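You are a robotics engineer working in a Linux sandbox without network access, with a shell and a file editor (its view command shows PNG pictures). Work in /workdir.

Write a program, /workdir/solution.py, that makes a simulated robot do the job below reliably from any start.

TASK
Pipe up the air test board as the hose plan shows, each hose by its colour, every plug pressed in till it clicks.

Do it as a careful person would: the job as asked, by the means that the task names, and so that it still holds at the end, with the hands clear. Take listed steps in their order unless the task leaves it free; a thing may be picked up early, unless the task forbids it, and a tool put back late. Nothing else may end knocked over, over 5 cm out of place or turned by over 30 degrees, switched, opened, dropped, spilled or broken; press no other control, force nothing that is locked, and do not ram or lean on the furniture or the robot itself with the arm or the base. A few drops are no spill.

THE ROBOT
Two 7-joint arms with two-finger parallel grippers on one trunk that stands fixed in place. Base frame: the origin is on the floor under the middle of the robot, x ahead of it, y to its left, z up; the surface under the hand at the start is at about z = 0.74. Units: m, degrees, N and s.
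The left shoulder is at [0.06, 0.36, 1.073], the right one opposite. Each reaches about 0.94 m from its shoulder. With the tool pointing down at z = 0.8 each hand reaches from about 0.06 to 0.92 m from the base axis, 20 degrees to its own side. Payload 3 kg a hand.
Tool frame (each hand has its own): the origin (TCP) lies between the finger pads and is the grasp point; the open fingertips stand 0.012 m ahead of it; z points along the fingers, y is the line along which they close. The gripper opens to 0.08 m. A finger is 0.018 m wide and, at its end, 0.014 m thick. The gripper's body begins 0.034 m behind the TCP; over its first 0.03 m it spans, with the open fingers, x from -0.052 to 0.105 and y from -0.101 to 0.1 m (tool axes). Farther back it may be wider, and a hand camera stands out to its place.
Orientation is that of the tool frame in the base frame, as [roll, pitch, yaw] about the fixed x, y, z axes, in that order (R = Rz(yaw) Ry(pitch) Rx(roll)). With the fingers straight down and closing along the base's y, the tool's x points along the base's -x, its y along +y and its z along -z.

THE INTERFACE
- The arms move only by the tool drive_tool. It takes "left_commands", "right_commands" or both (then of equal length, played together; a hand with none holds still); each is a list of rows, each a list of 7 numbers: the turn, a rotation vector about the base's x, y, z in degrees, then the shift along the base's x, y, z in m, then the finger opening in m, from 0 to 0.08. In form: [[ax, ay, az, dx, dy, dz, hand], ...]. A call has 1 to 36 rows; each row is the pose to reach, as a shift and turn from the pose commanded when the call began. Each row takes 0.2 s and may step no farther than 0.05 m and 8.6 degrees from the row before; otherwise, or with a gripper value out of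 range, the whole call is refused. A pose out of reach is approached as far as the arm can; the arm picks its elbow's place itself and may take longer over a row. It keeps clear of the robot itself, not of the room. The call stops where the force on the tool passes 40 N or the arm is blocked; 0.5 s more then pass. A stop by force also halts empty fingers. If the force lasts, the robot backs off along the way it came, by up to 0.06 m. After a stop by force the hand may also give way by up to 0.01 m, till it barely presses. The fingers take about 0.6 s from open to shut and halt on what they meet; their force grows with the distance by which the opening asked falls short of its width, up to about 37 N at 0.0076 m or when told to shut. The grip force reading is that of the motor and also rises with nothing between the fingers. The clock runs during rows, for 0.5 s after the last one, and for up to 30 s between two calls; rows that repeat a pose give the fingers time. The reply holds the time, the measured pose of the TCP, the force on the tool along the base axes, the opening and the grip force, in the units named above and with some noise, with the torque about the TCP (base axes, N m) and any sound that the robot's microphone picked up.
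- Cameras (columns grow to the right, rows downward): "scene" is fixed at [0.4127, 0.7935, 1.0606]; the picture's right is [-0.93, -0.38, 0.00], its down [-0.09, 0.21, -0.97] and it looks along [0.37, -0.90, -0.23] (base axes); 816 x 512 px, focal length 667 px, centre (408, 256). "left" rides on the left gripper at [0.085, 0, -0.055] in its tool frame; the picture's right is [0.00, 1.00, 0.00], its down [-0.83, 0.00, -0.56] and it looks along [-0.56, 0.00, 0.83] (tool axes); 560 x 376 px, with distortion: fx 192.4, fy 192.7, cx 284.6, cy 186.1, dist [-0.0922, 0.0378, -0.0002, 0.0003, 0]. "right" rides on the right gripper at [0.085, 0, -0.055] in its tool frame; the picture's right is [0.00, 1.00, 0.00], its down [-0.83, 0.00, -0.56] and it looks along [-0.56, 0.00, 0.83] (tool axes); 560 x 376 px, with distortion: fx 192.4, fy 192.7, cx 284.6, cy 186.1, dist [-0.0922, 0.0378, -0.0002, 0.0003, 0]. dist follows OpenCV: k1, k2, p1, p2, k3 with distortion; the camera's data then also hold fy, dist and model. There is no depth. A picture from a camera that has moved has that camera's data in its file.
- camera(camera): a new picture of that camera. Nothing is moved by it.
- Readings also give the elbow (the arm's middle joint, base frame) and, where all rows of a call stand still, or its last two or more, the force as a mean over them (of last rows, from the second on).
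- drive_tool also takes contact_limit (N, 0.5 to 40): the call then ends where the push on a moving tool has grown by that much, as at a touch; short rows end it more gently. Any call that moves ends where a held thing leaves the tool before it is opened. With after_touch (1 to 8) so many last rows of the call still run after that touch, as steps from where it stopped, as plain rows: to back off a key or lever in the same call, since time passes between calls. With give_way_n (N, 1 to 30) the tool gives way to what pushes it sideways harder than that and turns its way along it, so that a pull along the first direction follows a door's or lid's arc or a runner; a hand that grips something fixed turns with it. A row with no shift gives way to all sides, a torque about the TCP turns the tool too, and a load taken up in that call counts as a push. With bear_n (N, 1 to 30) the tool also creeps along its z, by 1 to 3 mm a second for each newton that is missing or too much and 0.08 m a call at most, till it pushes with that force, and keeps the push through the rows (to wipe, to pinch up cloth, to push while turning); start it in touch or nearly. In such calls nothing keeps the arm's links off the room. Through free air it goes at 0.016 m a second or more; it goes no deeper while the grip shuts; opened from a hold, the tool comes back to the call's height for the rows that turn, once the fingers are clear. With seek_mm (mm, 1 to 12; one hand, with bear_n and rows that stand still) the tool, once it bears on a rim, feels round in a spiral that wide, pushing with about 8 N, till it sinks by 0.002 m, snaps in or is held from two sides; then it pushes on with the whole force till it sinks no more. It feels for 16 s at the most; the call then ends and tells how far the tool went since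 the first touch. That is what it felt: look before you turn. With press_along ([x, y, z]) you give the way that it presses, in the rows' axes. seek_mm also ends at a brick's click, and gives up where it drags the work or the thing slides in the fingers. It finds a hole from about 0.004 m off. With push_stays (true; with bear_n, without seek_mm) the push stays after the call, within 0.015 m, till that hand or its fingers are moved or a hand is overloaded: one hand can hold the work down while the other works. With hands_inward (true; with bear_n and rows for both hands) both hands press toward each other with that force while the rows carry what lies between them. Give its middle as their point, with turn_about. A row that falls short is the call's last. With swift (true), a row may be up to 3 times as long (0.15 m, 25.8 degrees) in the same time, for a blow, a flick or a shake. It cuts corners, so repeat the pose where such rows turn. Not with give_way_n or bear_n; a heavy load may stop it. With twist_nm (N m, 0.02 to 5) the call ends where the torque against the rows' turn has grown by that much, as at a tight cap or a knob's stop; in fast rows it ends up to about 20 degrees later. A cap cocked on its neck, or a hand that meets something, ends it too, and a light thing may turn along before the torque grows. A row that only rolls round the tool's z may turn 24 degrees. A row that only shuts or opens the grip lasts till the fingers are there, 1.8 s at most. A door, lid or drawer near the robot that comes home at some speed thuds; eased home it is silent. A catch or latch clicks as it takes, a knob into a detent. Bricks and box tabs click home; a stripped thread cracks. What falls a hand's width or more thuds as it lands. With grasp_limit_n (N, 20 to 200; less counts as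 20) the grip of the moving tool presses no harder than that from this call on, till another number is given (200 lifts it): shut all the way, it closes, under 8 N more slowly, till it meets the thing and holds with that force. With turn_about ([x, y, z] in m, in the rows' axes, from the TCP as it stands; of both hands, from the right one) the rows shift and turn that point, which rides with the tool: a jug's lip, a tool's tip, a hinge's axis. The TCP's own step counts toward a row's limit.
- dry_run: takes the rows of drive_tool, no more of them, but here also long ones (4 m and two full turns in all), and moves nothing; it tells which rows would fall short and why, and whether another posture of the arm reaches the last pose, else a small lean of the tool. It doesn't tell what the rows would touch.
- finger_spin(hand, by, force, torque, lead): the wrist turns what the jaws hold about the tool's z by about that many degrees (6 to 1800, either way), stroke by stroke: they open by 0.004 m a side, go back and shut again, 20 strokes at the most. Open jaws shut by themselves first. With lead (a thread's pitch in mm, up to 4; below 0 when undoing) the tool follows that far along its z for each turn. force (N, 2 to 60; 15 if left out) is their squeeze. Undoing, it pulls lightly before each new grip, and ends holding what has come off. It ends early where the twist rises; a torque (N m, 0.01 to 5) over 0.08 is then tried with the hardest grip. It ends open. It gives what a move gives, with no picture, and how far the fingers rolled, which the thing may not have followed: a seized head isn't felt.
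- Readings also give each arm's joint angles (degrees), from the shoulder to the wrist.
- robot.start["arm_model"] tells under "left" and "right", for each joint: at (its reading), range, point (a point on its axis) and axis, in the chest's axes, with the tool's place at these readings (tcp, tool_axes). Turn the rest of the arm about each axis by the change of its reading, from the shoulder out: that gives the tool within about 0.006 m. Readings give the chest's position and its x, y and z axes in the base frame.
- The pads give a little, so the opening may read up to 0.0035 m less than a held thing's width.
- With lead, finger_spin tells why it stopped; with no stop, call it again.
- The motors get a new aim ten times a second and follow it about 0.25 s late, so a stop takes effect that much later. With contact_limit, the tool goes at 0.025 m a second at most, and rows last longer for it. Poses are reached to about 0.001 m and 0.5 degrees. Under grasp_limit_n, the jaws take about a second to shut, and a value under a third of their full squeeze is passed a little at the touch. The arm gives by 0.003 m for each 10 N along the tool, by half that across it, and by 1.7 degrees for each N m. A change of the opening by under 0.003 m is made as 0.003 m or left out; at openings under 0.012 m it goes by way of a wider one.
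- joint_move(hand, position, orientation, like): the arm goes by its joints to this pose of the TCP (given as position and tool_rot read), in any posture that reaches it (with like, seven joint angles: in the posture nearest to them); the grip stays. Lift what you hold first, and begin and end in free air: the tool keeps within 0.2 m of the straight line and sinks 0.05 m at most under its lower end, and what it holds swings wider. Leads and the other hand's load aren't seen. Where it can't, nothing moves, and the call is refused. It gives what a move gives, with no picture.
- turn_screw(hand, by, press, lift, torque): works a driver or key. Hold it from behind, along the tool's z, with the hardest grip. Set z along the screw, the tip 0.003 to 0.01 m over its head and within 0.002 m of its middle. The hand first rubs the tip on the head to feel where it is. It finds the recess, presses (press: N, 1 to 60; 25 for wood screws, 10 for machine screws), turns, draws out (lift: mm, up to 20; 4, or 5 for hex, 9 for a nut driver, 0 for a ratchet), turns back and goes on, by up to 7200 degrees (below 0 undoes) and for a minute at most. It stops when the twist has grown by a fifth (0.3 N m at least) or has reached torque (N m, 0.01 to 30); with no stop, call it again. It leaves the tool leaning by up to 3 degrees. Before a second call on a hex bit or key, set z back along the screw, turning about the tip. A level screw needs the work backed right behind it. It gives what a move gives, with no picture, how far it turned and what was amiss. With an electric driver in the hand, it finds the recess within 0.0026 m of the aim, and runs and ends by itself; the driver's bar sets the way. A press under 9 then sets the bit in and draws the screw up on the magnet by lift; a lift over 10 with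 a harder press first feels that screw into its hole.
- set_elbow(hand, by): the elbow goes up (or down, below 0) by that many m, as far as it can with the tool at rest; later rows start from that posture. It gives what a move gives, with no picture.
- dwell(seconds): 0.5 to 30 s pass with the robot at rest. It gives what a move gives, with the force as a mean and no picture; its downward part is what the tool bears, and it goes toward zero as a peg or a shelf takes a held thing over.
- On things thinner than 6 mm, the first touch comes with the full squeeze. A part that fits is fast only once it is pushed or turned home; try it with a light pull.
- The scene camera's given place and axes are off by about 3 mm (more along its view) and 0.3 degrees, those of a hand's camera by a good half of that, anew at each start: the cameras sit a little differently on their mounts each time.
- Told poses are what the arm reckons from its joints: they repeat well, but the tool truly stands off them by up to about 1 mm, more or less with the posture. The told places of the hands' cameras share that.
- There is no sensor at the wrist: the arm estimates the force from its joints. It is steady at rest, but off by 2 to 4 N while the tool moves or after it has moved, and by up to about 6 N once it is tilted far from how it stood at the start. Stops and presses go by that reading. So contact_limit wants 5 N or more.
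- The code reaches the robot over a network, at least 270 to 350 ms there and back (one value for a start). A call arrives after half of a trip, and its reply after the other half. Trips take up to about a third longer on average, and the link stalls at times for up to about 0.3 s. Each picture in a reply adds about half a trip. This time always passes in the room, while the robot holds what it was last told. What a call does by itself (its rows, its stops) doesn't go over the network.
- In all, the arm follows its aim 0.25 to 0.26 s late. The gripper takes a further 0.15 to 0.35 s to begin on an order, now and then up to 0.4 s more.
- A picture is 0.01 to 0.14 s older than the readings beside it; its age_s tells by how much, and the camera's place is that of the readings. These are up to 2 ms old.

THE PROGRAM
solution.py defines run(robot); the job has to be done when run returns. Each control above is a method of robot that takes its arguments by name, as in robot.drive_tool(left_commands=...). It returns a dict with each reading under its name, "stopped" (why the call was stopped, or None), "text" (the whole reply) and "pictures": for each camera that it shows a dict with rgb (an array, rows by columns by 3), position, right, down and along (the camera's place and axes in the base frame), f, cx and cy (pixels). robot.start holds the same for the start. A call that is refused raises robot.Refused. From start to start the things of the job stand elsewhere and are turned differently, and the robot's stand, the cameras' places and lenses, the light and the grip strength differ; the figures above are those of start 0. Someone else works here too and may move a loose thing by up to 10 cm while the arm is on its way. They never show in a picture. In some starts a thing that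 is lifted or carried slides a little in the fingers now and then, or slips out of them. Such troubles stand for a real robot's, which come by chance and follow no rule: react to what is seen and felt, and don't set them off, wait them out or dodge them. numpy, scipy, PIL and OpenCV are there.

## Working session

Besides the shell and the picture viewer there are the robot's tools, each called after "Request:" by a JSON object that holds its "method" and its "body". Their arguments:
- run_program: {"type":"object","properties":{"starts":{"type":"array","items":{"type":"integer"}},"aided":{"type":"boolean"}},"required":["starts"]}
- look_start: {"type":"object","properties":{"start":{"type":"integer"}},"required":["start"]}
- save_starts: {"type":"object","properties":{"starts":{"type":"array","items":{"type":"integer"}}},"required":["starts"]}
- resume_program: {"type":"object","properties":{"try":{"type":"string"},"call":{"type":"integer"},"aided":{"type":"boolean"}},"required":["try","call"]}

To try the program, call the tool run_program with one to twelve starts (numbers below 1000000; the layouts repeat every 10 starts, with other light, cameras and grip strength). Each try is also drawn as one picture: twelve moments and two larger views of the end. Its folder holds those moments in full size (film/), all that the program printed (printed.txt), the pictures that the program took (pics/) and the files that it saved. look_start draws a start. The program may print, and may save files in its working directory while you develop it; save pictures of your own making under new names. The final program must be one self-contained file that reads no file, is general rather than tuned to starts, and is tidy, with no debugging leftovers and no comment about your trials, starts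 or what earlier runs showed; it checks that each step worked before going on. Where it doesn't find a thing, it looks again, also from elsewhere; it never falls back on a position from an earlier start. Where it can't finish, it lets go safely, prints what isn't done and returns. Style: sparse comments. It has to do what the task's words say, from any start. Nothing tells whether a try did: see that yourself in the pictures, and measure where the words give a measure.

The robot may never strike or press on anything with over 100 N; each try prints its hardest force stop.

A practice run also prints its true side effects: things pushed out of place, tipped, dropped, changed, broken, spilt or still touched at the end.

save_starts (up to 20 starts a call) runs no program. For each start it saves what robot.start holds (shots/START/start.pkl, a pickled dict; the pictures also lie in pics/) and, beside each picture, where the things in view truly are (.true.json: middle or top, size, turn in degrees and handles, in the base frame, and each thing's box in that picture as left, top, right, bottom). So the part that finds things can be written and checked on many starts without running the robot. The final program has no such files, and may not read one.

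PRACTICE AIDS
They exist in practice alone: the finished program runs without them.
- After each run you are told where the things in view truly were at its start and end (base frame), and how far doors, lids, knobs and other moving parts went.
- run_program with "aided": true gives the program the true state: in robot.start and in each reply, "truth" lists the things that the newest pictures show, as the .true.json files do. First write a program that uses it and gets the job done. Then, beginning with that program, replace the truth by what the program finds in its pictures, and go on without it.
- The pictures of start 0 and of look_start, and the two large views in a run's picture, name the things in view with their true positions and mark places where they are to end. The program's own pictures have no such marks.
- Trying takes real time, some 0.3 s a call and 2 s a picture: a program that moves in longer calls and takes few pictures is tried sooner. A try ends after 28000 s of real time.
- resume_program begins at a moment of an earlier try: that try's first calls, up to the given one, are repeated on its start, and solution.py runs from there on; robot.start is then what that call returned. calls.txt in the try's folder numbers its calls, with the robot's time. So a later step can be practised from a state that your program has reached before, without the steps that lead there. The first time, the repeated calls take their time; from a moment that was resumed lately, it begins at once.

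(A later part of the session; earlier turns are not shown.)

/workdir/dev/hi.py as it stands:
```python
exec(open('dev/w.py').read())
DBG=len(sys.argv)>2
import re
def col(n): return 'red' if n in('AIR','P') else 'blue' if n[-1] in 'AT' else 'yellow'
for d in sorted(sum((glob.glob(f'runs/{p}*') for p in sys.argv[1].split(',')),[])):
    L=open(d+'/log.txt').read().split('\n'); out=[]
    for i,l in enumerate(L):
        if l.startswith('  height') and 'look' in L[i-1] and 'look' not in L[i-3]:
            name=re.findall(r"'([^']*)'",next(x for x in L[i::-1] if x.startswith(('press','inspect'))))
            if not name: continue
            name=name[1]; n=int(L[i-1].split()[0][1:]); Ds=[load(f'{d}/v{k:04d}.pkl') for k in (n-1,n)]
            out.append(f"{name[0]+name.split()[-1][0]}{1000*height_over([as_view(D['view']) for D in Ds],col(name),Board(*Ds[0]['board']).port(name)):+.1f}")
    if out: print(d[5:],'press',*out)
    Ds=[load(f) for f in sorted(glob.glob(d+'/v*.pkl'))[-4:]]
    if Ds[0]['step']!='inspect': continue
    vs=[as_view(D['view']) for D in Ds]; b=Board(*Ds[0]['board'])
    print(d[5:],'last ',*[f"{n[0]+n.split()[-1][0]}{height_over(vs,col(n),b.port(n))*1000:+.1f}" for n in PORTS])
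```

Request:
{"method": "run_program", "body": {"starts": [121,122,123,124,125,126,127,128,130,133,135,139]}}

```text
start 121: the program ran to its end; ended at 840 s after 320 calls; force stops 0; side effects: none; picture: runs/046_start121/film.png
truly, at the start (base frame, m): blue air hose middle [0.663, 0.309, 0.743]; blue hose plug middle [0.666, 0.208, 0.747], turned 13.0 degrees; blue hose plug middle [0.703, 0.216, 0.747], turned -168.0 degrees; blue air hose middle [0.681, -0.43, 0.744]; blue hose plug middle [0.709, -0.334, 0.747], turned 154.0 degrees; blue hose plug middle [0.737, -0.345, 0.747], turned 154.0 degrees; blue air hose middle [0.849, -0.392, 0.743]; blue hose plug middle [0.848, -0.291, 0.747], turned -10.0 degrees; blue hose plug middle [0.885, -0.298, 0.747], turned 169.0 degrees; yellow air hose middle [0.641, -0.405, 0.744]; yellow hose plug middle [0.618, -0.304, 0.747], turned 5.0 degrees; yellow hose plug middle [0.65, -0.309, 0.747], turned 6.0 degrees; yellow air hose middle [0.796, 0.31, 0.743]; yellow hose plug middle [0.761, 0.215, 0.747], turned -7.0 degrees; yellow hose plug middle [0.798, 0.209, 0.747], turned 169.0 degrees; yellow air hose middle [0.862, 0.265, 0.743]
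truly, at the end (base frame, m): blue air hose middle [0.776, -0.11, 0.814]; blue hose plug middle [0.812, -0.034, 0.808], turned -72.0 degrees; blue hose plug middle [0.706, -0.166, 0.808], turned 166.0 degrees; blue air hose middle [0.753, -0.163, 0.864]; blue hose plug middle [0.706, -0.11, 0.808], turned -117.0 degrees; blue hose plug middle [0.812, -0.154, 0.808], turned 25.0 degrees; blue air hose middle [0.799, -0.015, 0.849]; blue hose plug middle [0.706, -0.054, 0.808], turned -14.0 degrees; blue hose plug middle [0.812, 0.086, 0.808], turned -76.0 degrees; yellow air hose middle [0.818, -0.101, 0.856]; yellow hose plug middle [0.87, -0.029, 0.762], turned 176.0 degrees; yellow hose plug middle [0.812, -0.196, 0.808], turned 10.0 degrees; yellow air hose middle [0.722, -0.083, 0.847]; yellow hose plug middle [0.664, -0.166, 0.808], turned 166.0 degrees; yellow hose plug middle [0.812, -0.076, 0.808], turned -88.0 degrees; yellow air hose middle [0.862, 0.265, 0.743]
Trying again: the right hand fell short
Trying again: the right hand fell short
Trying again: the right hand fell short
Trying again: the right hand fell short
Trying again: the right hand fell short
Trying again: the right hand fell short
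Trying again: the right hand fell short
Trying again: the right hand fell short
Trying again: the right hand fell short
Trying again: the left hand fell short
Trying again: the left hand fell short
Trying again: the left hand fell short
limit

start 122: the program ran to its end; ended at 1045 s after 345 calls; force stops 0; side effects: none; picture: runs/046_start122/film.png
truly, at the start (base frame, m): blue air hose middle [0.685, 0.319, 0.743]; blue hose plug middle [0.666, 0.219, 0.747], turned 0.0 degrees; blue hose plug middle [0.704, 0.219, 0.747], turned 179.0 degrees; blue air hose middle [0.723, -0.425, 0.743]; blue hose plug middle [0.702, -0.325, 0.747], turned 1.0 degrees; blue hose plug middle [0.74, -0.325, 0.747], turned -180.0 degrees; blue air hose middle [0.859, -0.424, 0.743]; blue hose plug middle [0.853, -0.322, 0.747], turned -7.0 degrees; blue hose plug middle [0.89, -0.327, 0.747], turned 172.0 degrees; yellow air hose middle [0.636, -0.396, 0.743]; yellow hose plug middle [0.616, -0.296, 0.747], turned 175.0 degrees; yellow hose plug middle [0.654, -0.296, 0.747], turned 178.0 degrees; yellow air hose middle [0.777, 0.27, 0.743]; yellow hose plug middle [0.746, 0.174, 0.747], turned -6.0 degrees; yellow hose plug middle [0.783, 0.168, 0.747], turned 171.0 degrees; yellow air hose middle [0.854, 0.281, 0.743]
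truly, at the end (base frame, m): blue air hose middle [0.754, 0.037, 0.844]; blue hose plug middle [0.706, -0.054, 0.808], turned -107.0 degrees; blue hose plug middle [0.812, 0.086, 0.808], turned 158.0 degrees; blue air hose middle [0.748, -0.07, 0.836]; blue hose plug middle [0.812, -0.034, 0.808], turned 32.0 degrees; blue hose plug middle [0.706, -0.166, 0.808], turned -59.0 degrees; blue air hose middle [0.796, -0.095, 0.854]; blue hose plug middle [0.812, -0.154, 0.808], turned 27.0 degrees; blue hose plug middle [0.706, -0.11, 0.808], turned -81.0 degrees; yellow air hose middle [0.735, -0.169, 0.876]; yellow hose plug middle [0.664, -0.11, 0.808], turned -92.0 degrees; yellow hose plug middle [0.812, -0.196, 0.808], turned 11.0 degrees; yellow air hose middle [0.72, -0.083, 0.845]; yellow hose plug middle [0.664, -0.166, 0.808], turned 174.0 degrees; yellow hose plug middle [0.812, -0.076, 0.808], turned -102.0 degrees; yellow air hose middle [0.773, -0.032, 0.857]

start 123: the program ran to its end; ended at 1150 s after 380 calls; force stops 0; side effects: none; picture: runs/046_start123/film.png
truly, at the start (base frame, m): blue air hose middle [0.69, 0.296, 0.743]; blue hose plug middle [0.664, 0.198, 0.747], turned -4.0 degrees; blue hose plug middle [0.702, 0.196, 0.747], turned 175.0 degrees; blue air hose middle [0.719, -0.393, 0.743]; blue hose plug middle [0.701, -0.287, 0.747], turned 3.0 degrees; blue hose plug middle [0.739, -0.3, 0.747], turned -176.0 degrees; blue air hose middle [0.823, -0.433, 0.746]; blue hose plug middle [0.809, -0.336, 0.747], turned -168.0 degrees; blue hose plug middle [0.846, -0.336, 0.748], turned -177.0 degrees; yellow air hose middle [0.632, -0.423, 0.743]; yellow hose plug middle [0.616, -0.323, 0.747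], turned 173.0 degrees; yellow hose plug middle [0.654, -0.324, 0.747], turned 176.0 degrees; yellow air hose middle [0.768, 0.303, 0.743]; yellow hose plug middle [0.757, 0.202, 0.747], turned 7.0 degrees; yellow hose plug middle [0.795, 0.205, 0.747], turned -176.0 degrees; yellow air hose middle [0.852, 0.295, 0.743]
truly, at the end (base frame, m): blue air hose middle [0.75, 0.041, 0.827]; blue hose plug middle [0.706, -0.054, 0.808], turned -104.0 degrees; blue hose plug middle [0.812, 0.086, 0.808], turned 158.0 degrees; blue air hose middle [0.752, -0.071, 0.831]; blue hose plug middle [0.812, -0.034, 0.808], turned 18.0 degrees; blue hose plug middle [0.706, -0.166, 0.808], turned -58.0 degrees; blue air hose middle [0.792, -0.102, 0.827]; blue hose plug middle [0.706, -0.11, 0.808], turned 2.0 degrees; blue hose plug middle [0.812, -0.154, 0.808], turned -146.0 degrees; yellow air hose middle [0.757, -0.142, 0.858]; yellow hose plug middle [0.664, -0.166, 0.808], turned -96.0 degrees; yellow hose plug middle [0.812, -0.076, 0.808], turned 31.0 degrees; yellow air hose middle [0.768, -0.115, 0.857]; yellow hose plug middle [0.664, -0.11, 0.808], turned 173.0 degrees; yellow hose plug middle [0.812, -0.196, 0.808], turned -108.0 degrees; yellow air hose middle [0.774, -0.033, 0.857]
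Trying again: the left hand fell short
Trying again: the left hand fell short

start 124: the program ran to its end; ended at 1021 s after 336 calls; force stops 0; side effects: none; picture: runs/046_start124/film.png
truly, at the start (base frame, m): blue air hose middle [0.702, 0.344, 0.743]; blue hose plug middle [0.656, 0.254, 0.747], turned -16.0 degrees; blue hose plug middle [0.692, 0.243, 0.747], turned 163.0 degrees; blue air hose middle [0.735, -0.393, 0.743]; blue hose plug middle [0.7, -0.297, 0.747], turned 10.0 degrees; blue hose plug middle [0.738, -0.291, 0.747], turned -172.0 degrees; blue air hose middle [0.836, -0.328, 0.743]; blue hose plug middle [0.872, -0.233, 0.747], turned -31.0 degrees; blue hose plug middle [0.905, -0.253, 0.747], turned 148.0 degrees; yellow air hose middle [0.663, -0.385, 0.743]; yellow hose plug middle [0.622, -0.293, 0.747], turned -172.0 degrees; yellow hose plug middle [0.659, -0.284, 0.747], turned -170.0 degrees; yellow air hose middle [0.787, 0.352, 0.743]; yellow hose plug middle [0.752, 0.257, 0.747], turned -7.0 degrees; yellow hose plug middle [0.79, 0.25, 0.747], turned 169.0 degrees; yellow air hose middle [0.88, 0.319, 0.743]
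truly, at the end (base frame, m): blue air hose middle [0.752, 0.086, 0.841]; blue hose plug middle [0.706, -0.004, 0.808], turned -106.0 degrees; blue hose plug middle [0.812, 0.136, 0.808], turned 156.0 degrees; blue air hose middle [0.799, -0.081, 0.835]; blue hose plug middle [0.706, -0.116, 0.808], turned 13.0 degrees; blue hose plug middle [0.812, 0.016, 0.808], turned -86.0 degrees; blue air hose middle [0.791, -0.039, 0.842]; blue hose plug middle [0.812, -0.104, 0.808], turned 27.0 degrees; blue hose plug middle [0.706, -0.06, 0.808], turned -75.0 degrees; yellow air hose middle [0.755, -0.092, 0.859]; yellow hose plug middle [0.664, -0.116, 0.808], turned -96.0 degrees; yellow hose plug middle [0.812, -0.026, 0.808], turned 41.0 degrees; yellow air hose middle [0.769, -0.068, 0.858]; yellow hose plug middle [0.664, -0.06, 0.808], turned 169.0 degrees; yellow hose plug middle [0.812, -0.146, 0.808], turned -115.0 degrees; yellow air hose middle [0.773, 0.015, 0.858]

start 125: the program ran to its end; ended at 1092 s after 368 calls; force stops 0; side effects: none; picture: runs/046_start125/film.png
truly, at the start (base frame, m): blue air hose middle [0.646, 0.312, 0.743]; blue hose plug middle [0.646, 0.211, 0.747], turned 11.0 degrees; blue hose plug middle [0.683, 0.219, 0.747], turned -170.0 degrees; blue air hose middle [0.691, -0.407, 0.743]; blue hose plug middle [0.687, -0.305, 0.747], turned -8.0 degrees; blue hose plug middle [0.725, -0.311, 0.747], turned 171.0 degrees; blue air hose middle [0.824, -0.388, 0.743]; blue hose plug middle [0.79, -0.293, 0.747], turned 9.0 degrees; blue hose plug middle [0.828, -0.287, 0.747], turned -172.0 degrees; yellow air hose middle [0.576, -0.41, 0.743]; yellow hose plug middle [0.562, -0.31, 0.747],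 turned 172.0 degrees; yellow hose plug middle [0.6, -0.312, 0.747], turned 175.0 degrees; yellow air hose middle [0.746, 0.315, 0.743]; yellow hose plug middle [0.758, 0.214, 0.747], turned 19.0 degrees; yellow hose plug middle [0.794, 0.225, 0.747], turned -164.0 degrees; yellow air hose middle [0.848, 0.275, 0.743]
truly, at the end (base frame, m): blue air hose middle [0.76, 0.03, 0.846]; blue hose plug middle [0.706, -0.054, 0.808], turned -103.0 degrees; blue hose plug middle [0.812, 0.086, 0.808], turned 154.0 degrees; blue air hose middle [0.75, -0.071, 0.838]; blue hose plug middle [0.812, -0.034, 0.808], turned 30.0 degrees; blue hose plug middle [0.706, -0.166, 0.808], turned -57.0 degrees; blue air hose middle [0.794, -0.092, 0.849]; blue hose plug middle [0.812, -0.154, 0.808], turned 27.0 degrees; blue hose plug middle [0.706, -0.11, 0.808], turned -77.0 degrees; yellow air hose middle [0.737, -0.168, 0.878]; yellow hose plug middle [0.664, -0.11, 0.808], turned -93.0 degrees; yellow hose plug middle [0.812, -0.196, 0.808], turned 13.0 degrees; yellow air hose middle [0.738, -0.083, 0.838]; yellow hose plug middle [0.664, -0.166, 0.808], turned 167.0 degrees; yellow hose plug middle [0.812, -0.076, 0.808], turned -102.0 degrees; yellow air hose middle [0.774, -0.034, 0.852]

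start 126: the program ran to its end; ended at 1002 s after 341 calls; force stops 0; side effects: none; picture: runs/046_start126/film.png
truly, at the start (base frame, m): blue air hose middle [0.703, 0.381, 0.743]; blue hose plug middle [0.677, 0.283, 0.747], turned -4.0 degrees; blue hose plug middle [0.714, 0.28, 0.747], turned 175.0 degrees; blue air hose middle [0.688, -0.356, 0.743]; blue hose plug middle [0.662, -0.257, 0.747], turned 4.0 degrees; blue hose plug middle [0.7, -0.255, 0.747], turned -177.0 degrees; blue air hose middle [0.832, -0.399, 0.743]; blue hose plug middle [0.779, -0.312, 0.747], turned 21.0 degrees; blue hose plug middle [0.815, -0.299, 0.747], turned -160.0 degrees; yellow air hose middle [0.545, -0.331, 0.743]; yellow hose plug middle [0.574, -0.234, 0.747], turned -28.0 degrees; yellow hose plug middle [0.608, -0.251, 0.747], turned -27.0 degrees; yellow air hose middle [0.774, 0.334, 0.743]; yellow hose plug middle [0.751, 0.235, 0.747], turned -1.0 degrees; yellow hose plug middle [0.789, 0.233, 0.747], turned 176.0 degrees; yellow air hose middle [0.833, 0.359, 0.743]
truly, at the end (base frame, m): blue air hose middle [0.756, 0.079, 0.85]; blue hose plug middle [0.706, -0.004, 0.808], turned -107.0 degrees; blue hose plug middle [0.812, 0.136, 0.808], turned 153.0 degrees; blue air hose middle [0.795, -0.067, 0.869]; blue hose plug middle [0.812, 0.016, 0.808], turned -116.0 degrees; blue hose plug middle [0.706, -0.116, 0.808], turned 11.0 degrees; blue air hose middle [0.794, -0.042, 0.854]; blue hose plug middle [0.812, -0.104, 0.808], turned 34.0 degrees; blue hose plug middle [0.706, -0.06, 0.808], turned -70.0 degrees; yellow air hose middle [0.737, -0.114, 0.882]; yellow hose plug middle [0.664, -0.06, 0.808], turned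 -96.0 degrees; yellow hose plug middle [0.812, -0.146, 0.808], turned 19.0 degrees; yellow air hose middle [0.719, -0.035, 0.846]; yellow hose plug middle [0.664, -0.116, 0.808], turned 166.0 degrees; yellow hose plug middle [0.812, -0.026, 0.808], turned -89.0 degrees; yellow air hose middle [0.774, 0.017, 0.857]

start 127: the program ran to its end; ended at 1112 s after 384 calls; force stops 0; side effects: none; picture: runs/046_start127/film.png
truly, at the start (base frame, m): blue air hose middle [0.67, 0.375, 0.743]; blue hose plug middle [0.667, 0.274, 0.747], turned 10.0 degrees; blue hose plug middle [0.705, 0.281, 0.747], turned -171.0 degrees; blue air hose middle [0.673, -0.294, 0.745]; blue hose plug middle [0.699, -0.197, 0.747], turned 153.0 degrees; blue hose plug middle [0.735, -0.211, 0.747], turned 155.0 degrees; blue air hose middle [0.811, -0.295, 0.743]; blue hose plug middle [0.828, -0.195, 0.747], turned -20.0 degrees; blue hose plug middle [0.864, -0.208, 0.747], turned 159.0 degrees; yellow air hose middle [0.665, -0.315, 0.745]; yellow hose plug middle [0.595, -0.245, 0.747], turned 32.0 degrees; yellow hose plug middle [0.621, -0.223, 0.747], turned 18.0 degrees; yellow air hose middle [0.775, 0.417, 0.743]; yellow hose plug middle [0.759, 0.317, 0.747], turned 4.0 degrees; yellow hose plug middle [0.797, 0.318, 0.747], turned -179.0 degrees; yellow air hose middle [0.869, 0.391, 0.743]
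truly, at the end (base frame, m): blue air hose middle [0.76, 0.013, 0.818]; blue hose plug middle [0.706, -0.066, 0.808], turned -86.0 degrees; blue hose plug middle [0.812, 0.066, 0.808], turned 162.0 degrees; blue air hose middle [0.753, -0.062, 0.868]; blue hose plug middle [0.706, -0.01, 0.808], turned -101.0 degrees; blue hose plug middle [0.812, -0.054, 0.808], turned 23.0 degrees; blue air hose middle [0.799, 0.084, 0.848]; blue hose plug middle [0.706, 0.046, 0.808], turned -15.0 degrees; blue hose plug middle [0.812, 0.186, 0.808], turned -72.0 degrees; yellow air hose middle [0.737, -0.063, 0.881]; yellow hose plug middle [0.664, -0.01, 0.808], turned -91.0 degrees; yellow hose plug middle [0.812, -0.096, 0.808], turned 17.0 degrees; yellow air hose middle [0.775, -0.049, 0.83]; yellow hose plug middle [0.812, 0.024, 0.808], turned -145.0 degrees; yellow hose plug middle [0.664, -0.066, 0.808], turned -124.0 degrees; yellow air hose middle [0.775, 0.066, 0.849]
Trying again: the plug is not home in SLIDE BACK

start 128: the program ran to its end; ended at 1063 s after 352 calls; force stops 0; side effects: none; picture: runs/046_start128/film.png
truly, at the start (base frame, m): blue air hose middle [0.723, 0.229, 0.743]; blue hose plug middle [0.677, 0.14, 0.747], turned 161.0 degrees; blue hose plug middle [0.712, 0.128, 0.747], turned 162.0 degrees; blue air hose middle [0.706, -0.492, 0.743]; blue hose plug middle [0.705, -0.391, 0.747], turned -10.0 degrees; blue hose plug middle [0.743, -0.398, 0.747], turned 169.0 degrees; blue air hose middle [0.787, -0.463, 0.743]; blue hose plug middle [0.812, -0.365, 0.747], turned -25.0 degrees; blue hose plug middle [0.847, -0.381, 0.747], turned 154.0 degrees; yellow air hose middle [0.6, -0.447, 0.743];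 yellow hose plug middle [0.617, -0.348, 0.747], turned 154.0 degrees; yellow hose plug middle [0.653, -0.361, 0.747], turned 157.0 degrees; yellow air hose middle [0.791, 0.223, 0.743]; yellow hose plug middle [0.76, 0.126, 0.747], turned -5.0 degrees; yellow hose plug middle [0.798, 0.123, 0.747], turned 173.0 degrees; yellow air hose middle [0.852, 0.238, 0.743]
truly, at the end (base frame, m): blue air hose middle [0.738, -0.006, 0.838]; blue hose plug middle [0.706, -0.104, 0.808], turned -108.0 degrees; blue hose plug middle [0.812, 0.036, 0.808], turned 158.0 degrees; blue air hose middle [0.788, -0.168, 0.839]; blue hose plug middle [0.812, -0.084, 0.808], turned 20.0 degrees; blue hose plug middle [0.706, -0.216, 0.808], turned -72.0 degrees; blue air hose middle [0.791, -0.14, 0.847]; blue hose plug middle [0.812, -0.204, 0.808], turned 26.0 degrees; blue hose plug middle [0.706, -0.16, 0.808], turned -80.0 degrees; yellow air hose middle [0.756, -0.191, 0.855]; yellow hose plug middle [0.664, -0.216, 0.808], turned -92.0 degrees; yellow hose plug middle [0.812, -0.126, 0.808], turned 25.0 degrees; yellow air hose middle [0.769, -0.169, 0.863]; yellow hose plug middle [0.664, -0.16, 0.808], turned 174.0 degrees; yellow hose plug middle [0.812, -0.246, 0.808], turned -115.0 degrees; yellow air hose middle [0.718, -0.025, 0.848]

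start 130: the program ran to its end; ended at 1037 s after 335 calls; force stops 0; side effects: none; picture: runs/046_start130/film.png
truly, at the start (base frame, m): blue air hose middle [0.643, 0.302, 0.743]; blue hose plug middle [0.678, 0.207, 0.747], turned 31.0 degrees; blue hose plug middle [0.71, 0.226, 0.747], turned -150.0 degrees; blue air hose middle [0.732, -0.446, 0.743]; blue hose plug middle [0.703, -0.349, 0.747], turned 6.0 degrees; blue hose plug middle [0.741, -0.345, 0.747], turned -175.0 degrees; blue air hose middle [0.807, -0.415, 0.743]; blue hose plug middle [0.783, -0.317, 0.747], turned 3.0 degrees; blue hose plug middle [0.821, -0.315, 0.747], turned -178.0 degrees; yellow air hose middle [0.643, -0.453, 0.743]; yellow hose plug middle [0.613, -0.356, 0.747], turned -179.0 degrees; yellow hose plug middle [0.651, -0.352, 0.747], turned -176.0 degrees; yellow air hose middle [0.769, 0.268, 0.743]; yellow hose plug middle [0.765, 0.167, 0.747], turned 10.0 degrees; yellow hose plug middle [0.803, 0.172, 0.747], turned -173.0 degrees; yellow air hose middle [0.877, 0.311, 0.743]
truly, at the end (base frame, m): blue air hose middle [0.755, 0.029, 0.852]; blue hose plug middle [0.706, -0.054, 0.808], turned -104.0 degrees; blue hose plug middle [0.812, 0.086, 0.808], turned 151.0 degrees; blue air hose middle [0.75, -0.072, 0.837]; blue hose plug middle [0.812, -0.034, 0.808], turned 31.0 degrees; blue hose plug middle [0.706, -0.166, 0.808], turned -69.0 degrees; blue air hose middle [0.791, -0.097, 0.824]; blue hose plug middle [0.812, -0.154, 0.808], turned 34.0 degrees; blue hose plug middle [0.706, -0.11, 0.808], turned -74.0 degrees; yellow air hose middle [0.756, -0.141, 0.86]; yellow hose plug middle [0.664, -0.166, 0.808],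 turned -97.0 degrees; yellow hose plug middle [0.812, -0.076, 0.808], turned 42.0 degrees; yellow air hose middle [0.768, -0.122, 0.866]; yellow hose plug middle [0.664, -0.11, 0.807], turned 166.0 degrees; yellow hose plug middle [0.812, -0.196, 0.808], turned -121.0 degrees; yellow air hose middle [0.773, -0.032, 0.834]

start 133: the program ran to its end; ended at 1078 s after 362 calls; force stops 0; side effects: none; picture: runs/046_start133/film.png
truly, at the start (base frame, m): blue air hose middle [0.69, 0.296, 0.743]; blue hose plug middle [0.664, 0.198, 0.747], turned -4.0 degrees; blue hose plug middle [0.702, 0.196, 0.747], turned 175.0 degrees; blue air hose middle [0.719, -0.393, 0.743]; blue hose plug middle [0.701, -0.287, 0.747], turned 3.0 degrees; blue hose plug middle [0.739, -0.3, 0.747], turned -176.0 degrees; blue air hose middle [0.823, -0.433, 0.746]; blue hose plug middle [0.809, -0.336, 0.747], turned -168.0 degrees; blue hose plug middle [0.846, -0.336, 0.748], turned -177.0 degrees; yellow air hose middle [0.632, -0.423, 0.743]; yellow hose plug middle [0.616, -0.323, 0.747], turned 173.0 degrees; yellow hose plug middle [0.654, -0.324, 0.747], turned 176.0 degrees; yellow air hose middle [0.768, 0.303, 0.743]; yellow hose plug middle [0.757, 0.202, 0.747], turned 7.0 degrees; yellow hose plug middle [0.795, 0.205, 0.747], turned -176.0 degrees; yellow air hose middle [0.852, 0.295, 0.743]
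truly, at the end (base frame, m): blue air hose middle [0.787, -0.125, 0.823]; blue hose plug middle [0.812, -0.034, 0.808], turned -71.0 degrees; blue hose plug middle [0.706, -0.166, 0.808], turned 172.0 degrees; blue air hose middle [0.8, -0.017, 0.841]; blue hose plug middle [0.706, -0.054, 0.808], turned -13.0 degrees; blue hose plug middle [0.812, 0.086, 0.808], turned -81.0 degrees; blue air hose middle [0.748, -0.164, 0.86]; blue hose plug middle [0.812, -0.154, 0.808], turned -156.0 degrees; blue hose plug middle [0.706, -0.11, 0.808], turned 79.0 degrees; yellow air hose middle [0.754, -0.142, 0.85]; yellow hose plug middle [0.664, -0.166, 0.808], turned -96.0 degrees; yellow hose plug middle [0.812, -0.076, 0.808], turned 30.0 degrees; yellow air hose middle [0.768, -0.12, 0.865]; yellow hose plug middle [0.664, -0.11, 0.808], turned 173.0 degrees; yellow hose plug middle [0.812, -0.196, 0.808], turned -119.0 degrees; yellow air hose middle [0.773, -0.032, 0.847]

start 135: the program ran to its end; ended at 1112 s after 365 calls; force stops 0; side effects: none; picture: runs/046_start135/film.png
truly, at the start (base frame, m): blue air hose middle [0.646, 0.312, 0.743]; blue hose plug middle [0.646, 0.211, 0.747], turned 11.0 degrees; blue hose plug middle [0.683, 0.219, 0.747], turned -170.0 degrees; blue air hose middle [0.691, -0.407, 0.743]; blue hose plug middle [0.687, -0.305, 0.747], turned -8.0 degrees; blue hose plug middle [0.725, -0.311, 0.747], turned 171.0 degrees; blue air hose middle [0.824, -0.388, 0.743]; blue hose plug middle [0.79, -0.293, 0.747], turned 9.0 degrees; blue hose plug middle [0.828, -0.287, 0.747], turned -172.0 degrees; yellow air hose middle [0.576, -0.41, 0.743]; yellow hose plug middle [0.562, -0.31, 0.747],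 turned 172.0 degrees; yellow hose plug middle [0.6, -0.312, 0.747], turned 175.0 degrees; yellow air hose middle [0.746, 0.315, 0.743]; yellow hose plug middle [0.758, 0.214, 0.747], turned 19.0 degrees; yellow hose plug middle [0.794, 0.225, 0.747], turned -164.0 degrees; yellow air hose middle [0.848, 0.275, 0.743]
truly, at the end (base frame, m): blue air hose middle [0.755, 0.037, 0.844]; blue hose plug middle [0.706, -0.054, 0.808], turned -107.0 degrees; blue hose plug middle [0.812, 0.086, 0.808], turned 158.0 degrees; blue air hose middle [0.749, -0.072, 0.834]; blue hose plug middle [0.812, -0.034, 0.808], turned 32.0 degrees; blue hose plug middle [0.706, -0.166, 0.808], turned -66.0 degrees; blue air hose middle [0.795, -0.093, 0.843]; blue hose plug middle [0.812, -0.154, 0.808], turned 34.0 degrees; blue hose plug middle [0.706, -0.11, 0.808], turned -78.0 degrees; yellow air hose middle [0.737, -0.164, 0.881]; yellow hose plug middle [0.664, -0.11, 0.808], turned -95.0 degrees; yellow hose plug middle [0.812, -0.196, 0.808], turned 22.0 degrees; yellow air hose middle [0.743, -0.086, 0.83]; yellow hose plug middle [0.664, -0.166, 0.808], turned 176.0 degrees; yellow hose plug middle [0.812, -0.076, 0.808], turned -102.0 degrees; yellow air hose middle [0.771, -0.034, 0.849]

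start 139: the program ran to its end; ended at 1258 s after 430 calls; force stops 0; side effects: none; picture: runs/046_start139/film.png
truly, at the start (base frame, m): blue air hose middle [0.678, 0.269, 0.743]; blue hose plug middle [0.672, 0.168, 0.747], turned 8.0 degrees; blue hose plug middle [0.71, 0.174, 0.747], turned -173.0 degrees; blue air hose middle [0.669, -0.443, 0.743]; blue hose plug middle [0.675, -0.342, 0.747], turned -14.0 degrees; blue hose plug middle [0.712, -0.351, 0.747], turned 165.0 degrees; blue air hose middle [0.834, -0.409, 0.743]; blue hose plug middle [0.776, -0.326, 0.747], turned 25.0 degrees; blue hose plug middle [0.811, -0.31, 0.747], turned -157.0 degrees; yellow air hose middle [0.599, -0.387, 0.743]; yellow hose plug middle [0.56, -0.294, 0.747], turned -173.0 degrees; yellow hose plug middle [0.597, -0.286, 0.747], turned -171.0 degrees; yellow air hose middle [0.763, 0.325, 0.744]; yellow hose plug middle [0.757, 0.225, 0.747], turned -176.0 degrees; yellow hose plug middle [0.776, 0.226, 0.747], turned 180.0 degrees; yellow air hose middle [0.801, 0.333, 0.744]
truly, at the end (base frame, m): blue air hose middle [0.792, -0.123, 0.82]; blue hose plug middle [0.812, -0.034, 0.808], turned -69.0 degrees; blue hose plug middle [0.706, -0.166, 0.808], turned 166.0 degrees; blue air hose middle [0.799, -0.096, 0.848]; blue hose plug middle [0.812, -0.154, 0.808], turned 20.0 degrees; blue hose plug middle [0.706, -0.11, 0.808], turned -64.0 degrees; blue air hose middle [0.798, -0.015, 0.842]; blue hose plug middle [0.706, -0.054, 0.808], turned -13.0 degrees; blue hose plug middle [0.812, 0.086, 0.808], turned -82.0 degrees; yellow air hose middle [0.755, -0.144, 0.854]; yellow hose plug middle [0.664, -0.166, 0.808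], turned -97.0 degrees; yellow hose plug middle [0.812, -0.076, 0.808], turned 41.0 degrees; yellow air hose middle [0.727, 0.02, 0.827]; yellow hose plug middle [0.664, -0.054, 0.808], turned -99.0 degrees; yellow hose plug middle [0.812, 0.044, 0.808], turned 84.0 degrees; yellow air hose middle [0.768, -0.117, 0.858]
Trying again: the plug is not home in P
Trying again: the plug is not home in P
```

```bash
cd /workdir && cp v/final_045.py solution.py; python3 dev/hi.py 046 | grep last; grep -n "fell short\|out of reach" runs/046_start121/log.txt | cut -c1-60 | head -8; n=$(grep -m1 "out of reach" runs/046_start121/log.txt | awk '{print substr($1,2)}'); echo $n; awk -v a=$((n-14)) -v b=$((n+10)) '{ if (match($0,/^  #[0-9]+/)) n=substr($0,4,RLENGTH-3)+0; if (n>=a && n<=b && $0 !~ /look/) print }' runs/046_start121/log.txt | cut -c1-400
```

```text
046_start122 last  SO-0.8 SB-0.3 GO-0.5 PO+0.2 PB+0.2 GB-0.5 1A-0.5 2A-0.5 3A+0.0 1B-0.8 2B-0.4 3B-0.4 AA-0.5 PP-0.7
046_start123 last  SO-0.2 SB-0.5 GO-1.2 PO-0.9 PB-0.3 GB-0.8 1A-0.6 2A-0.2 3A+0.5 1B-0.9 2B-0.8 3B-0.2 AA-1.4 PP-0.6
046_start124 last  SO-0.5 SB+0.2 GO-0.5 PO-0.9 PB-0.2 GB-0.6 1A-0.5 2A-0.4 3A+0.5 1B-0.7 2B-0.5 3B-0.4 AA-1.0 PP-0.7
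046_start125 last  SO-0.3 SB-0.0 GO+0.2 PO+0.0 PB+0.1 GB+0.7 1A-0.1 2A-0.2 3A+0.4 1B-0.2 2B-0.5 3B+0.2 AA-0.1 PP+0.4
046_start126 last  SO+0.4 SB+0.8 GO+0.3 PO+0.8 PB+1.0 GB+0.9 1A+0.3 2A+0.8 3A+1.0 1B+0.1 2B+0.1 3B+0.6 AA+0.3 PP+0.1
046_start127 last  SO+0.6 SB-0.3 GO-0.4 PO-0.4 PB+0.0 GB-0.1 1A-0.4 2A-1.0 3A-0.5 1B-0.3 2B-0.2 3B-0.7 AA-0.1 PP-0.6
046_start128 last  SO+0.5 SB+0.0 GO+0.2 PO+0.6 PB+0.0 GB+0.3 1A+0.5 2A+0.2 3A+0.5 1B+0.0 2B-0.5 3B-0.2 AA+0.3 PP+0.0
046_start130 last  SO-0.6 SB-0.3 GO-0.5 PO-0.5 PB-0.2 GB-0.3 1A-0.2 2A-0.4 3A+0.3 1B-0.8 2B-0.5 3B-0.2 AA-0.5 PP-0.4
046_start133 last  SO+0.4 SB-1.8 GO-0.7 PO-0.1 PB+0.2 GB-0.2 1A-0.1 2A-0.1 3A+0.6 1B-0.6 2B-0.5 3B-0.4 AA-0.7 PP-0.3
046_start135 last  SO-0.5 SB+0.1 GO-0.3 PO-0.1 PB+0.1 GB-0.3 1A-0.1 2A-1.3 3A-0.2 1B-0.3 2B-0.7 3B-0.8 AA-0.6 PP-0.1
046_start139 last  SO-0.8 SB-1.5 GO-1.2 PO-1.0 PB-0.2 GB-0.9 1A-1.1 2A-1.5 3A-0.2 1B-1.2 2B-1.6 3B-0.5 AA-0.9 PP-0.7
349:  #257 t750 gap170 room151 need231 r [ 780.  -313.2  968
351:TROUBLE the right hand fell short
354:  #260 t754 gap184 room165 need231 r [ 780.6 -316.4  969
356:  #261 t755 gap187 room167 need231 r [ 779.5 -316.8  970
358:TROUBLE the right hand fell short
361:  #264 t759 gap188 room169 need231 r [ 779.6 -317.1  970
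363:  #265 t760 gap188 room169 need231 r [ 779.6 -317.1  970
365:TROUBLE the right hand fell short
257
  #243 t712 gap36 room4 need214 l [831.8 -56.9 917.8] y-70 l40 F[ 0 -2 -1] w12.7 q[ 10  32  50   3  40 -57] r [ 801.1 -199.7  832.3] y20 l48 F[2 0 2] w12.7 q[  19   -2   83  124    3 -125] 
  #244 t715 gap56 room6 need208 r [ 801.7 -199.5  825.1] y20 l49 F[ 3 -1  8] w12.7 q[  20   -4   83  126    4 -126] 
press ['right', 'PUSHER BACK'] after #244
  #245 t717 gap66 room-0 need219 r [ 801.7 -199.7  820.3] y20 l49 F[ 0 -2 27] w12.7 q[  21   -6   83  129    6 -128] 
  #246 t719 gap48 room-0 need215 r [ 801.9 -199.4  845.2] y20 l48 F[ 1 -1  0] w12.7 q[  17    0   84  121    2 -123] 
  #247 t721 gap23 room19 need177 l [832.  -71.3 917.4] y-70 l40 F[ 1 -2 -2] w12.7 q[ 12  31  44   3  42 -56] r [ 803.  -197.6  854.2] y15 l48 F[2 0 1] w12.7 q[  21   -3   81  126   -2 -123] 
  measured True at [-0.7 -0.6 12.4] angle 43.3 side 0.0 tip [15.4 -0.6 29.5] score 0.48
enter ['right', 'PUSHER BACK'] after #249
sweep ['right', 'PUSHER BACK'] after #249
  #250 t730 gap30 room3 need223 l [831.6 -51.1 917.9] y-70 l40 F[ 0 -3 -2] w12.7 q[  8  32  52   4  39 -57] r [ 803.  -196.5  833.7] y15 l43 F[2 0 1] w12.7 q[   2   26   77  104  -17 -118] 
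  #251 t732 gap44 room8 need211 r [ 803.3 -197.8  826. ] y15 l43 F[-3 -3  6] w12.7 q[   5   20   77  104  -14 -115] 
press ['right', 'PUSHER BACK'] after #251
  #252 t734 gap56 room2 need222 r [ 803.1 -197.9  816. ] y15 l44 F[ 3 -2 16] w12.7 q[  12    9   78  111   -8 -115]  heard: snap
  #253 t737 gap58 room-3 need215 r [ 803.4 -197.2  816.2] y15 l43 F[2 0 1] w23.8 q[   8   16   78  105  -12 -113] 
  height 0.0
  #256 t748 gap38 room14 need231 l [831.8 -31.4 917.8] y-70 l40 F[ 1 -2 -1] w12.7 q[  6  33  56   4  38 -59] r [ 780.5 -303.6  962.4] y15 l43 F[2 0 2] w23.8 q[ -29   55   83  115  -29 -147] 
insert ['left', '2 B'] after #256
  #257 t750 gap170 room151 need231 r [ 780.  -313.2  968. ] y15 l39 F[1 0 1] w23.8 q[ -21   42   72  141  -33 -170]  right hand out of reach, approached as far as the arm can: row 1 (row 1: joint 6 at its end (1 is at the shoulder); short by 0.004 m and 1.0 degrees)
back_off [] after #257
TROUBLE the right hand fell short
  #258 t751 gap165 room55 need231 l [831.7 -31.1 917.7] y-70 l40 F[ 1 -2 -1] w12.7 q[  6  33  57   4  38 -59] r [ 780.9 -314.   968.4] y15 l39 F[0 0 1] w23.8 q[ -22   42   71  142  -33 -170] 
  #259 t752 gap165 room55 need231 l [831.7 -31.1 917.7] y-70 l40 F[ 1 -2 -1] w12.7 q[  6  33  57   4  38 -59] r [ 781.  -314.   968.5] y15 l39 F[0 0 1] w23.8 q[ -22   42   71  142  -33 -170] 
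  #260 t754 gap184 room165 need231 r [ 780.6 -316.4  969.5] y15 l38 F[2 0 2] w23.8 q[ -16   30   67  159  -33 -183]  right hand out of reach, approached as far as the arm can: row 1 (row 1: joint 6 at its end (1 is at the shoulder); short by 0.017 m and 5.0 degrees)
insert ['left', '2 B'] after #260
  #261 t755 gap187 room167 need231 r [ 779.5 -316.8  970.6] y15 l38 F[2 0 2] w23.8 q[ -16   30   68  159  -33 -183]  right hand out of reach, approached as far as the arm can: row 1 (row 1: joint 5, 6 at its end (1 is at the shoulder); short by 0.018 m and 6.0 degrees)
back_off [] after #261
TROUBLE the right hand fell short
  #262 t756 gap169 room55 need231 l [831.7 -31.2 917.7] y-70 l40 F[ 0 -1 -2] w12.7 q[  6  33  57   4  38 -59] r [ 779.6 -317.1  970.7] y15 l38 F[2 1 2] w23.8 q[ -16   30   68  159  -33 -182] 
  #263 t758 gap169 room55 need231 l [831.7 -31.2 917.7] y-70 l40 F[ 0 -1 -2] w12.7 q[  6  33  57   4  38 -59] r [ 779.6 -317.1  970.7] y15 l38 F[2 1 2] w23.8 q[ -16   30   68  159  -33 -182] 
  #264 t759 gap188 room169 need231 r [ 779.6 -317.1  970.7] y15 l38 F[2 1 2] w23.8 q[ -16   30   68  159  -33 -182]  right hand out of reach, approached as far as the arm can: row 1 (row 1: joint 5, 6 at its end (1 is at the shoulder); short by 0.019 m and 6.0 degrees)
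insert ['left', '2 B'] after #264
  #265 t760 gap188 room169 need231 r [ 779.6 -317.1  970.7] y15 l38 F[2 1 2] w23.8 q[ -16   30   68  159  -33 -182]  right hand out of reach, approached as far as the arm can: row 1 (row 1: joint 5, 6 at its end (1 is at the shoulder); short by 0.019 m and 6.0 degrees)
back_off [] after #265
TROUBLE the right hand fell short
  #266 t762 gap170 room55 need231 l [831.7 -31.2 917.7] y-70 l40 F[ 0 -1 -2] w12.7 q[  6  33  57   4  38 -59] r [ 779.6 -317.1  970.7] y15 l38 F[2 1 2] w23.8 q[ -16   30   68  159  -33 -182] 
  #267 t763 gap170 room55 need231 l [831.7 -31.2 917.7] y-70 l40 F[ 0 -1 -2] w12.7 q[  6  33  57   4  38 -59] r [ 779.6 -317.1  970.7] y15 l38 F[2 1 2] w23.8 q[ -16   30   68  159  -33 -182] 
```

```bash
cd /workdir && grep -B4 -A3 "out of reach" runs/046_start123/log.txt | grep -v look | cut -c1-400; grep -l "out of reach" runs/0{39,43,46}_*/log.txt
```

```text
  measured True at [-6.7 -0.  15.5] angle 13.5 side -0.0 tip [-1.2 -0.1 38.4] score 0.81
  #293 t893 gap21 room26 need199 l [803.6  37.3 860.1] y40 l14 F[1 0 0] w13.3 q[ 38 -23  52   9  60  64] r [ 831.7 -106.5  918.9] y70 l40 F[-2  1  1] w12.9 q[-10  34  76  14  35 -73] 
enter ['left', 'GATE BACK'] after #293
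sweep ['left', 'GATE BACK'] after #293
  #294 t896 gap17 room3 need246 l [822.7  40.5 837.3] y40 l14 F[ 2  1 -1] w13.3 q[ 32 -22  30   9  68  65] r [ 832.2 -127.1  918.8] y70 l40 F[-2  2  0] w12.9 q[-12  34  77  14  36 -75]  left hand out of reach, approached as far as the arm can: row 12 (row 12: the arm is stretched; short by 0.004 m and 0.0 degrees)
back_off [] after #294
TROUBLE the left hand fell short
  #295 t898 gap44 room15 need228 l [822.7  40.4 837.1] y40 l14 F[ 2  1 -1] w13.3 q[ 32 -22  30   9  68  65] r [ 832.2 -127.1  918.7] y70 l40 F[-2  2  0] w12.9 q[-12  34  77  14  36 -75] 
--
  measured True at [-7.  -0.  15.6] angle 14.3 side -0.0 tip [-1.2 -0.  38.4] score 0.77
enter ['left', 'GATE BACK'] after #299
sweep ['left', 'GATE BACK'] after #299
  #300 t909 gap14 room3 need245 l [821.4  37.3 837.4] y40 l14 F[ 0 -1  1] w13.3 q[ 30 -16  24   3  70  66] r [ 832.  -127.1  918.8] y70 l40 F[-1  0 -1] w12.9 q[-11  33  77  16  36 -76]  left hand out of reach, approached as far as the arm can: row 13 (row 13: the arm is stretched; short by 0.006 m and 0.0 degrees)
back_off [] after #300
TROUBLE the left hand fell short
  #301 t910 gap41 room18 need226 l [821.4  37.2 837.5] y40 l14 F[0 0 1] w13.3 q[ 30 -16  24   3  70  66] r [ 832.  -127.1  918.8] y70 l40 F[-1  0 -1] w12.9 q[-11  33  77  16  36 -76] 
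runs/039_start89/log.txt
runs/043_start109/log.txt
runs/046_start121/log.txt
runs/046_start123/log.txt
```

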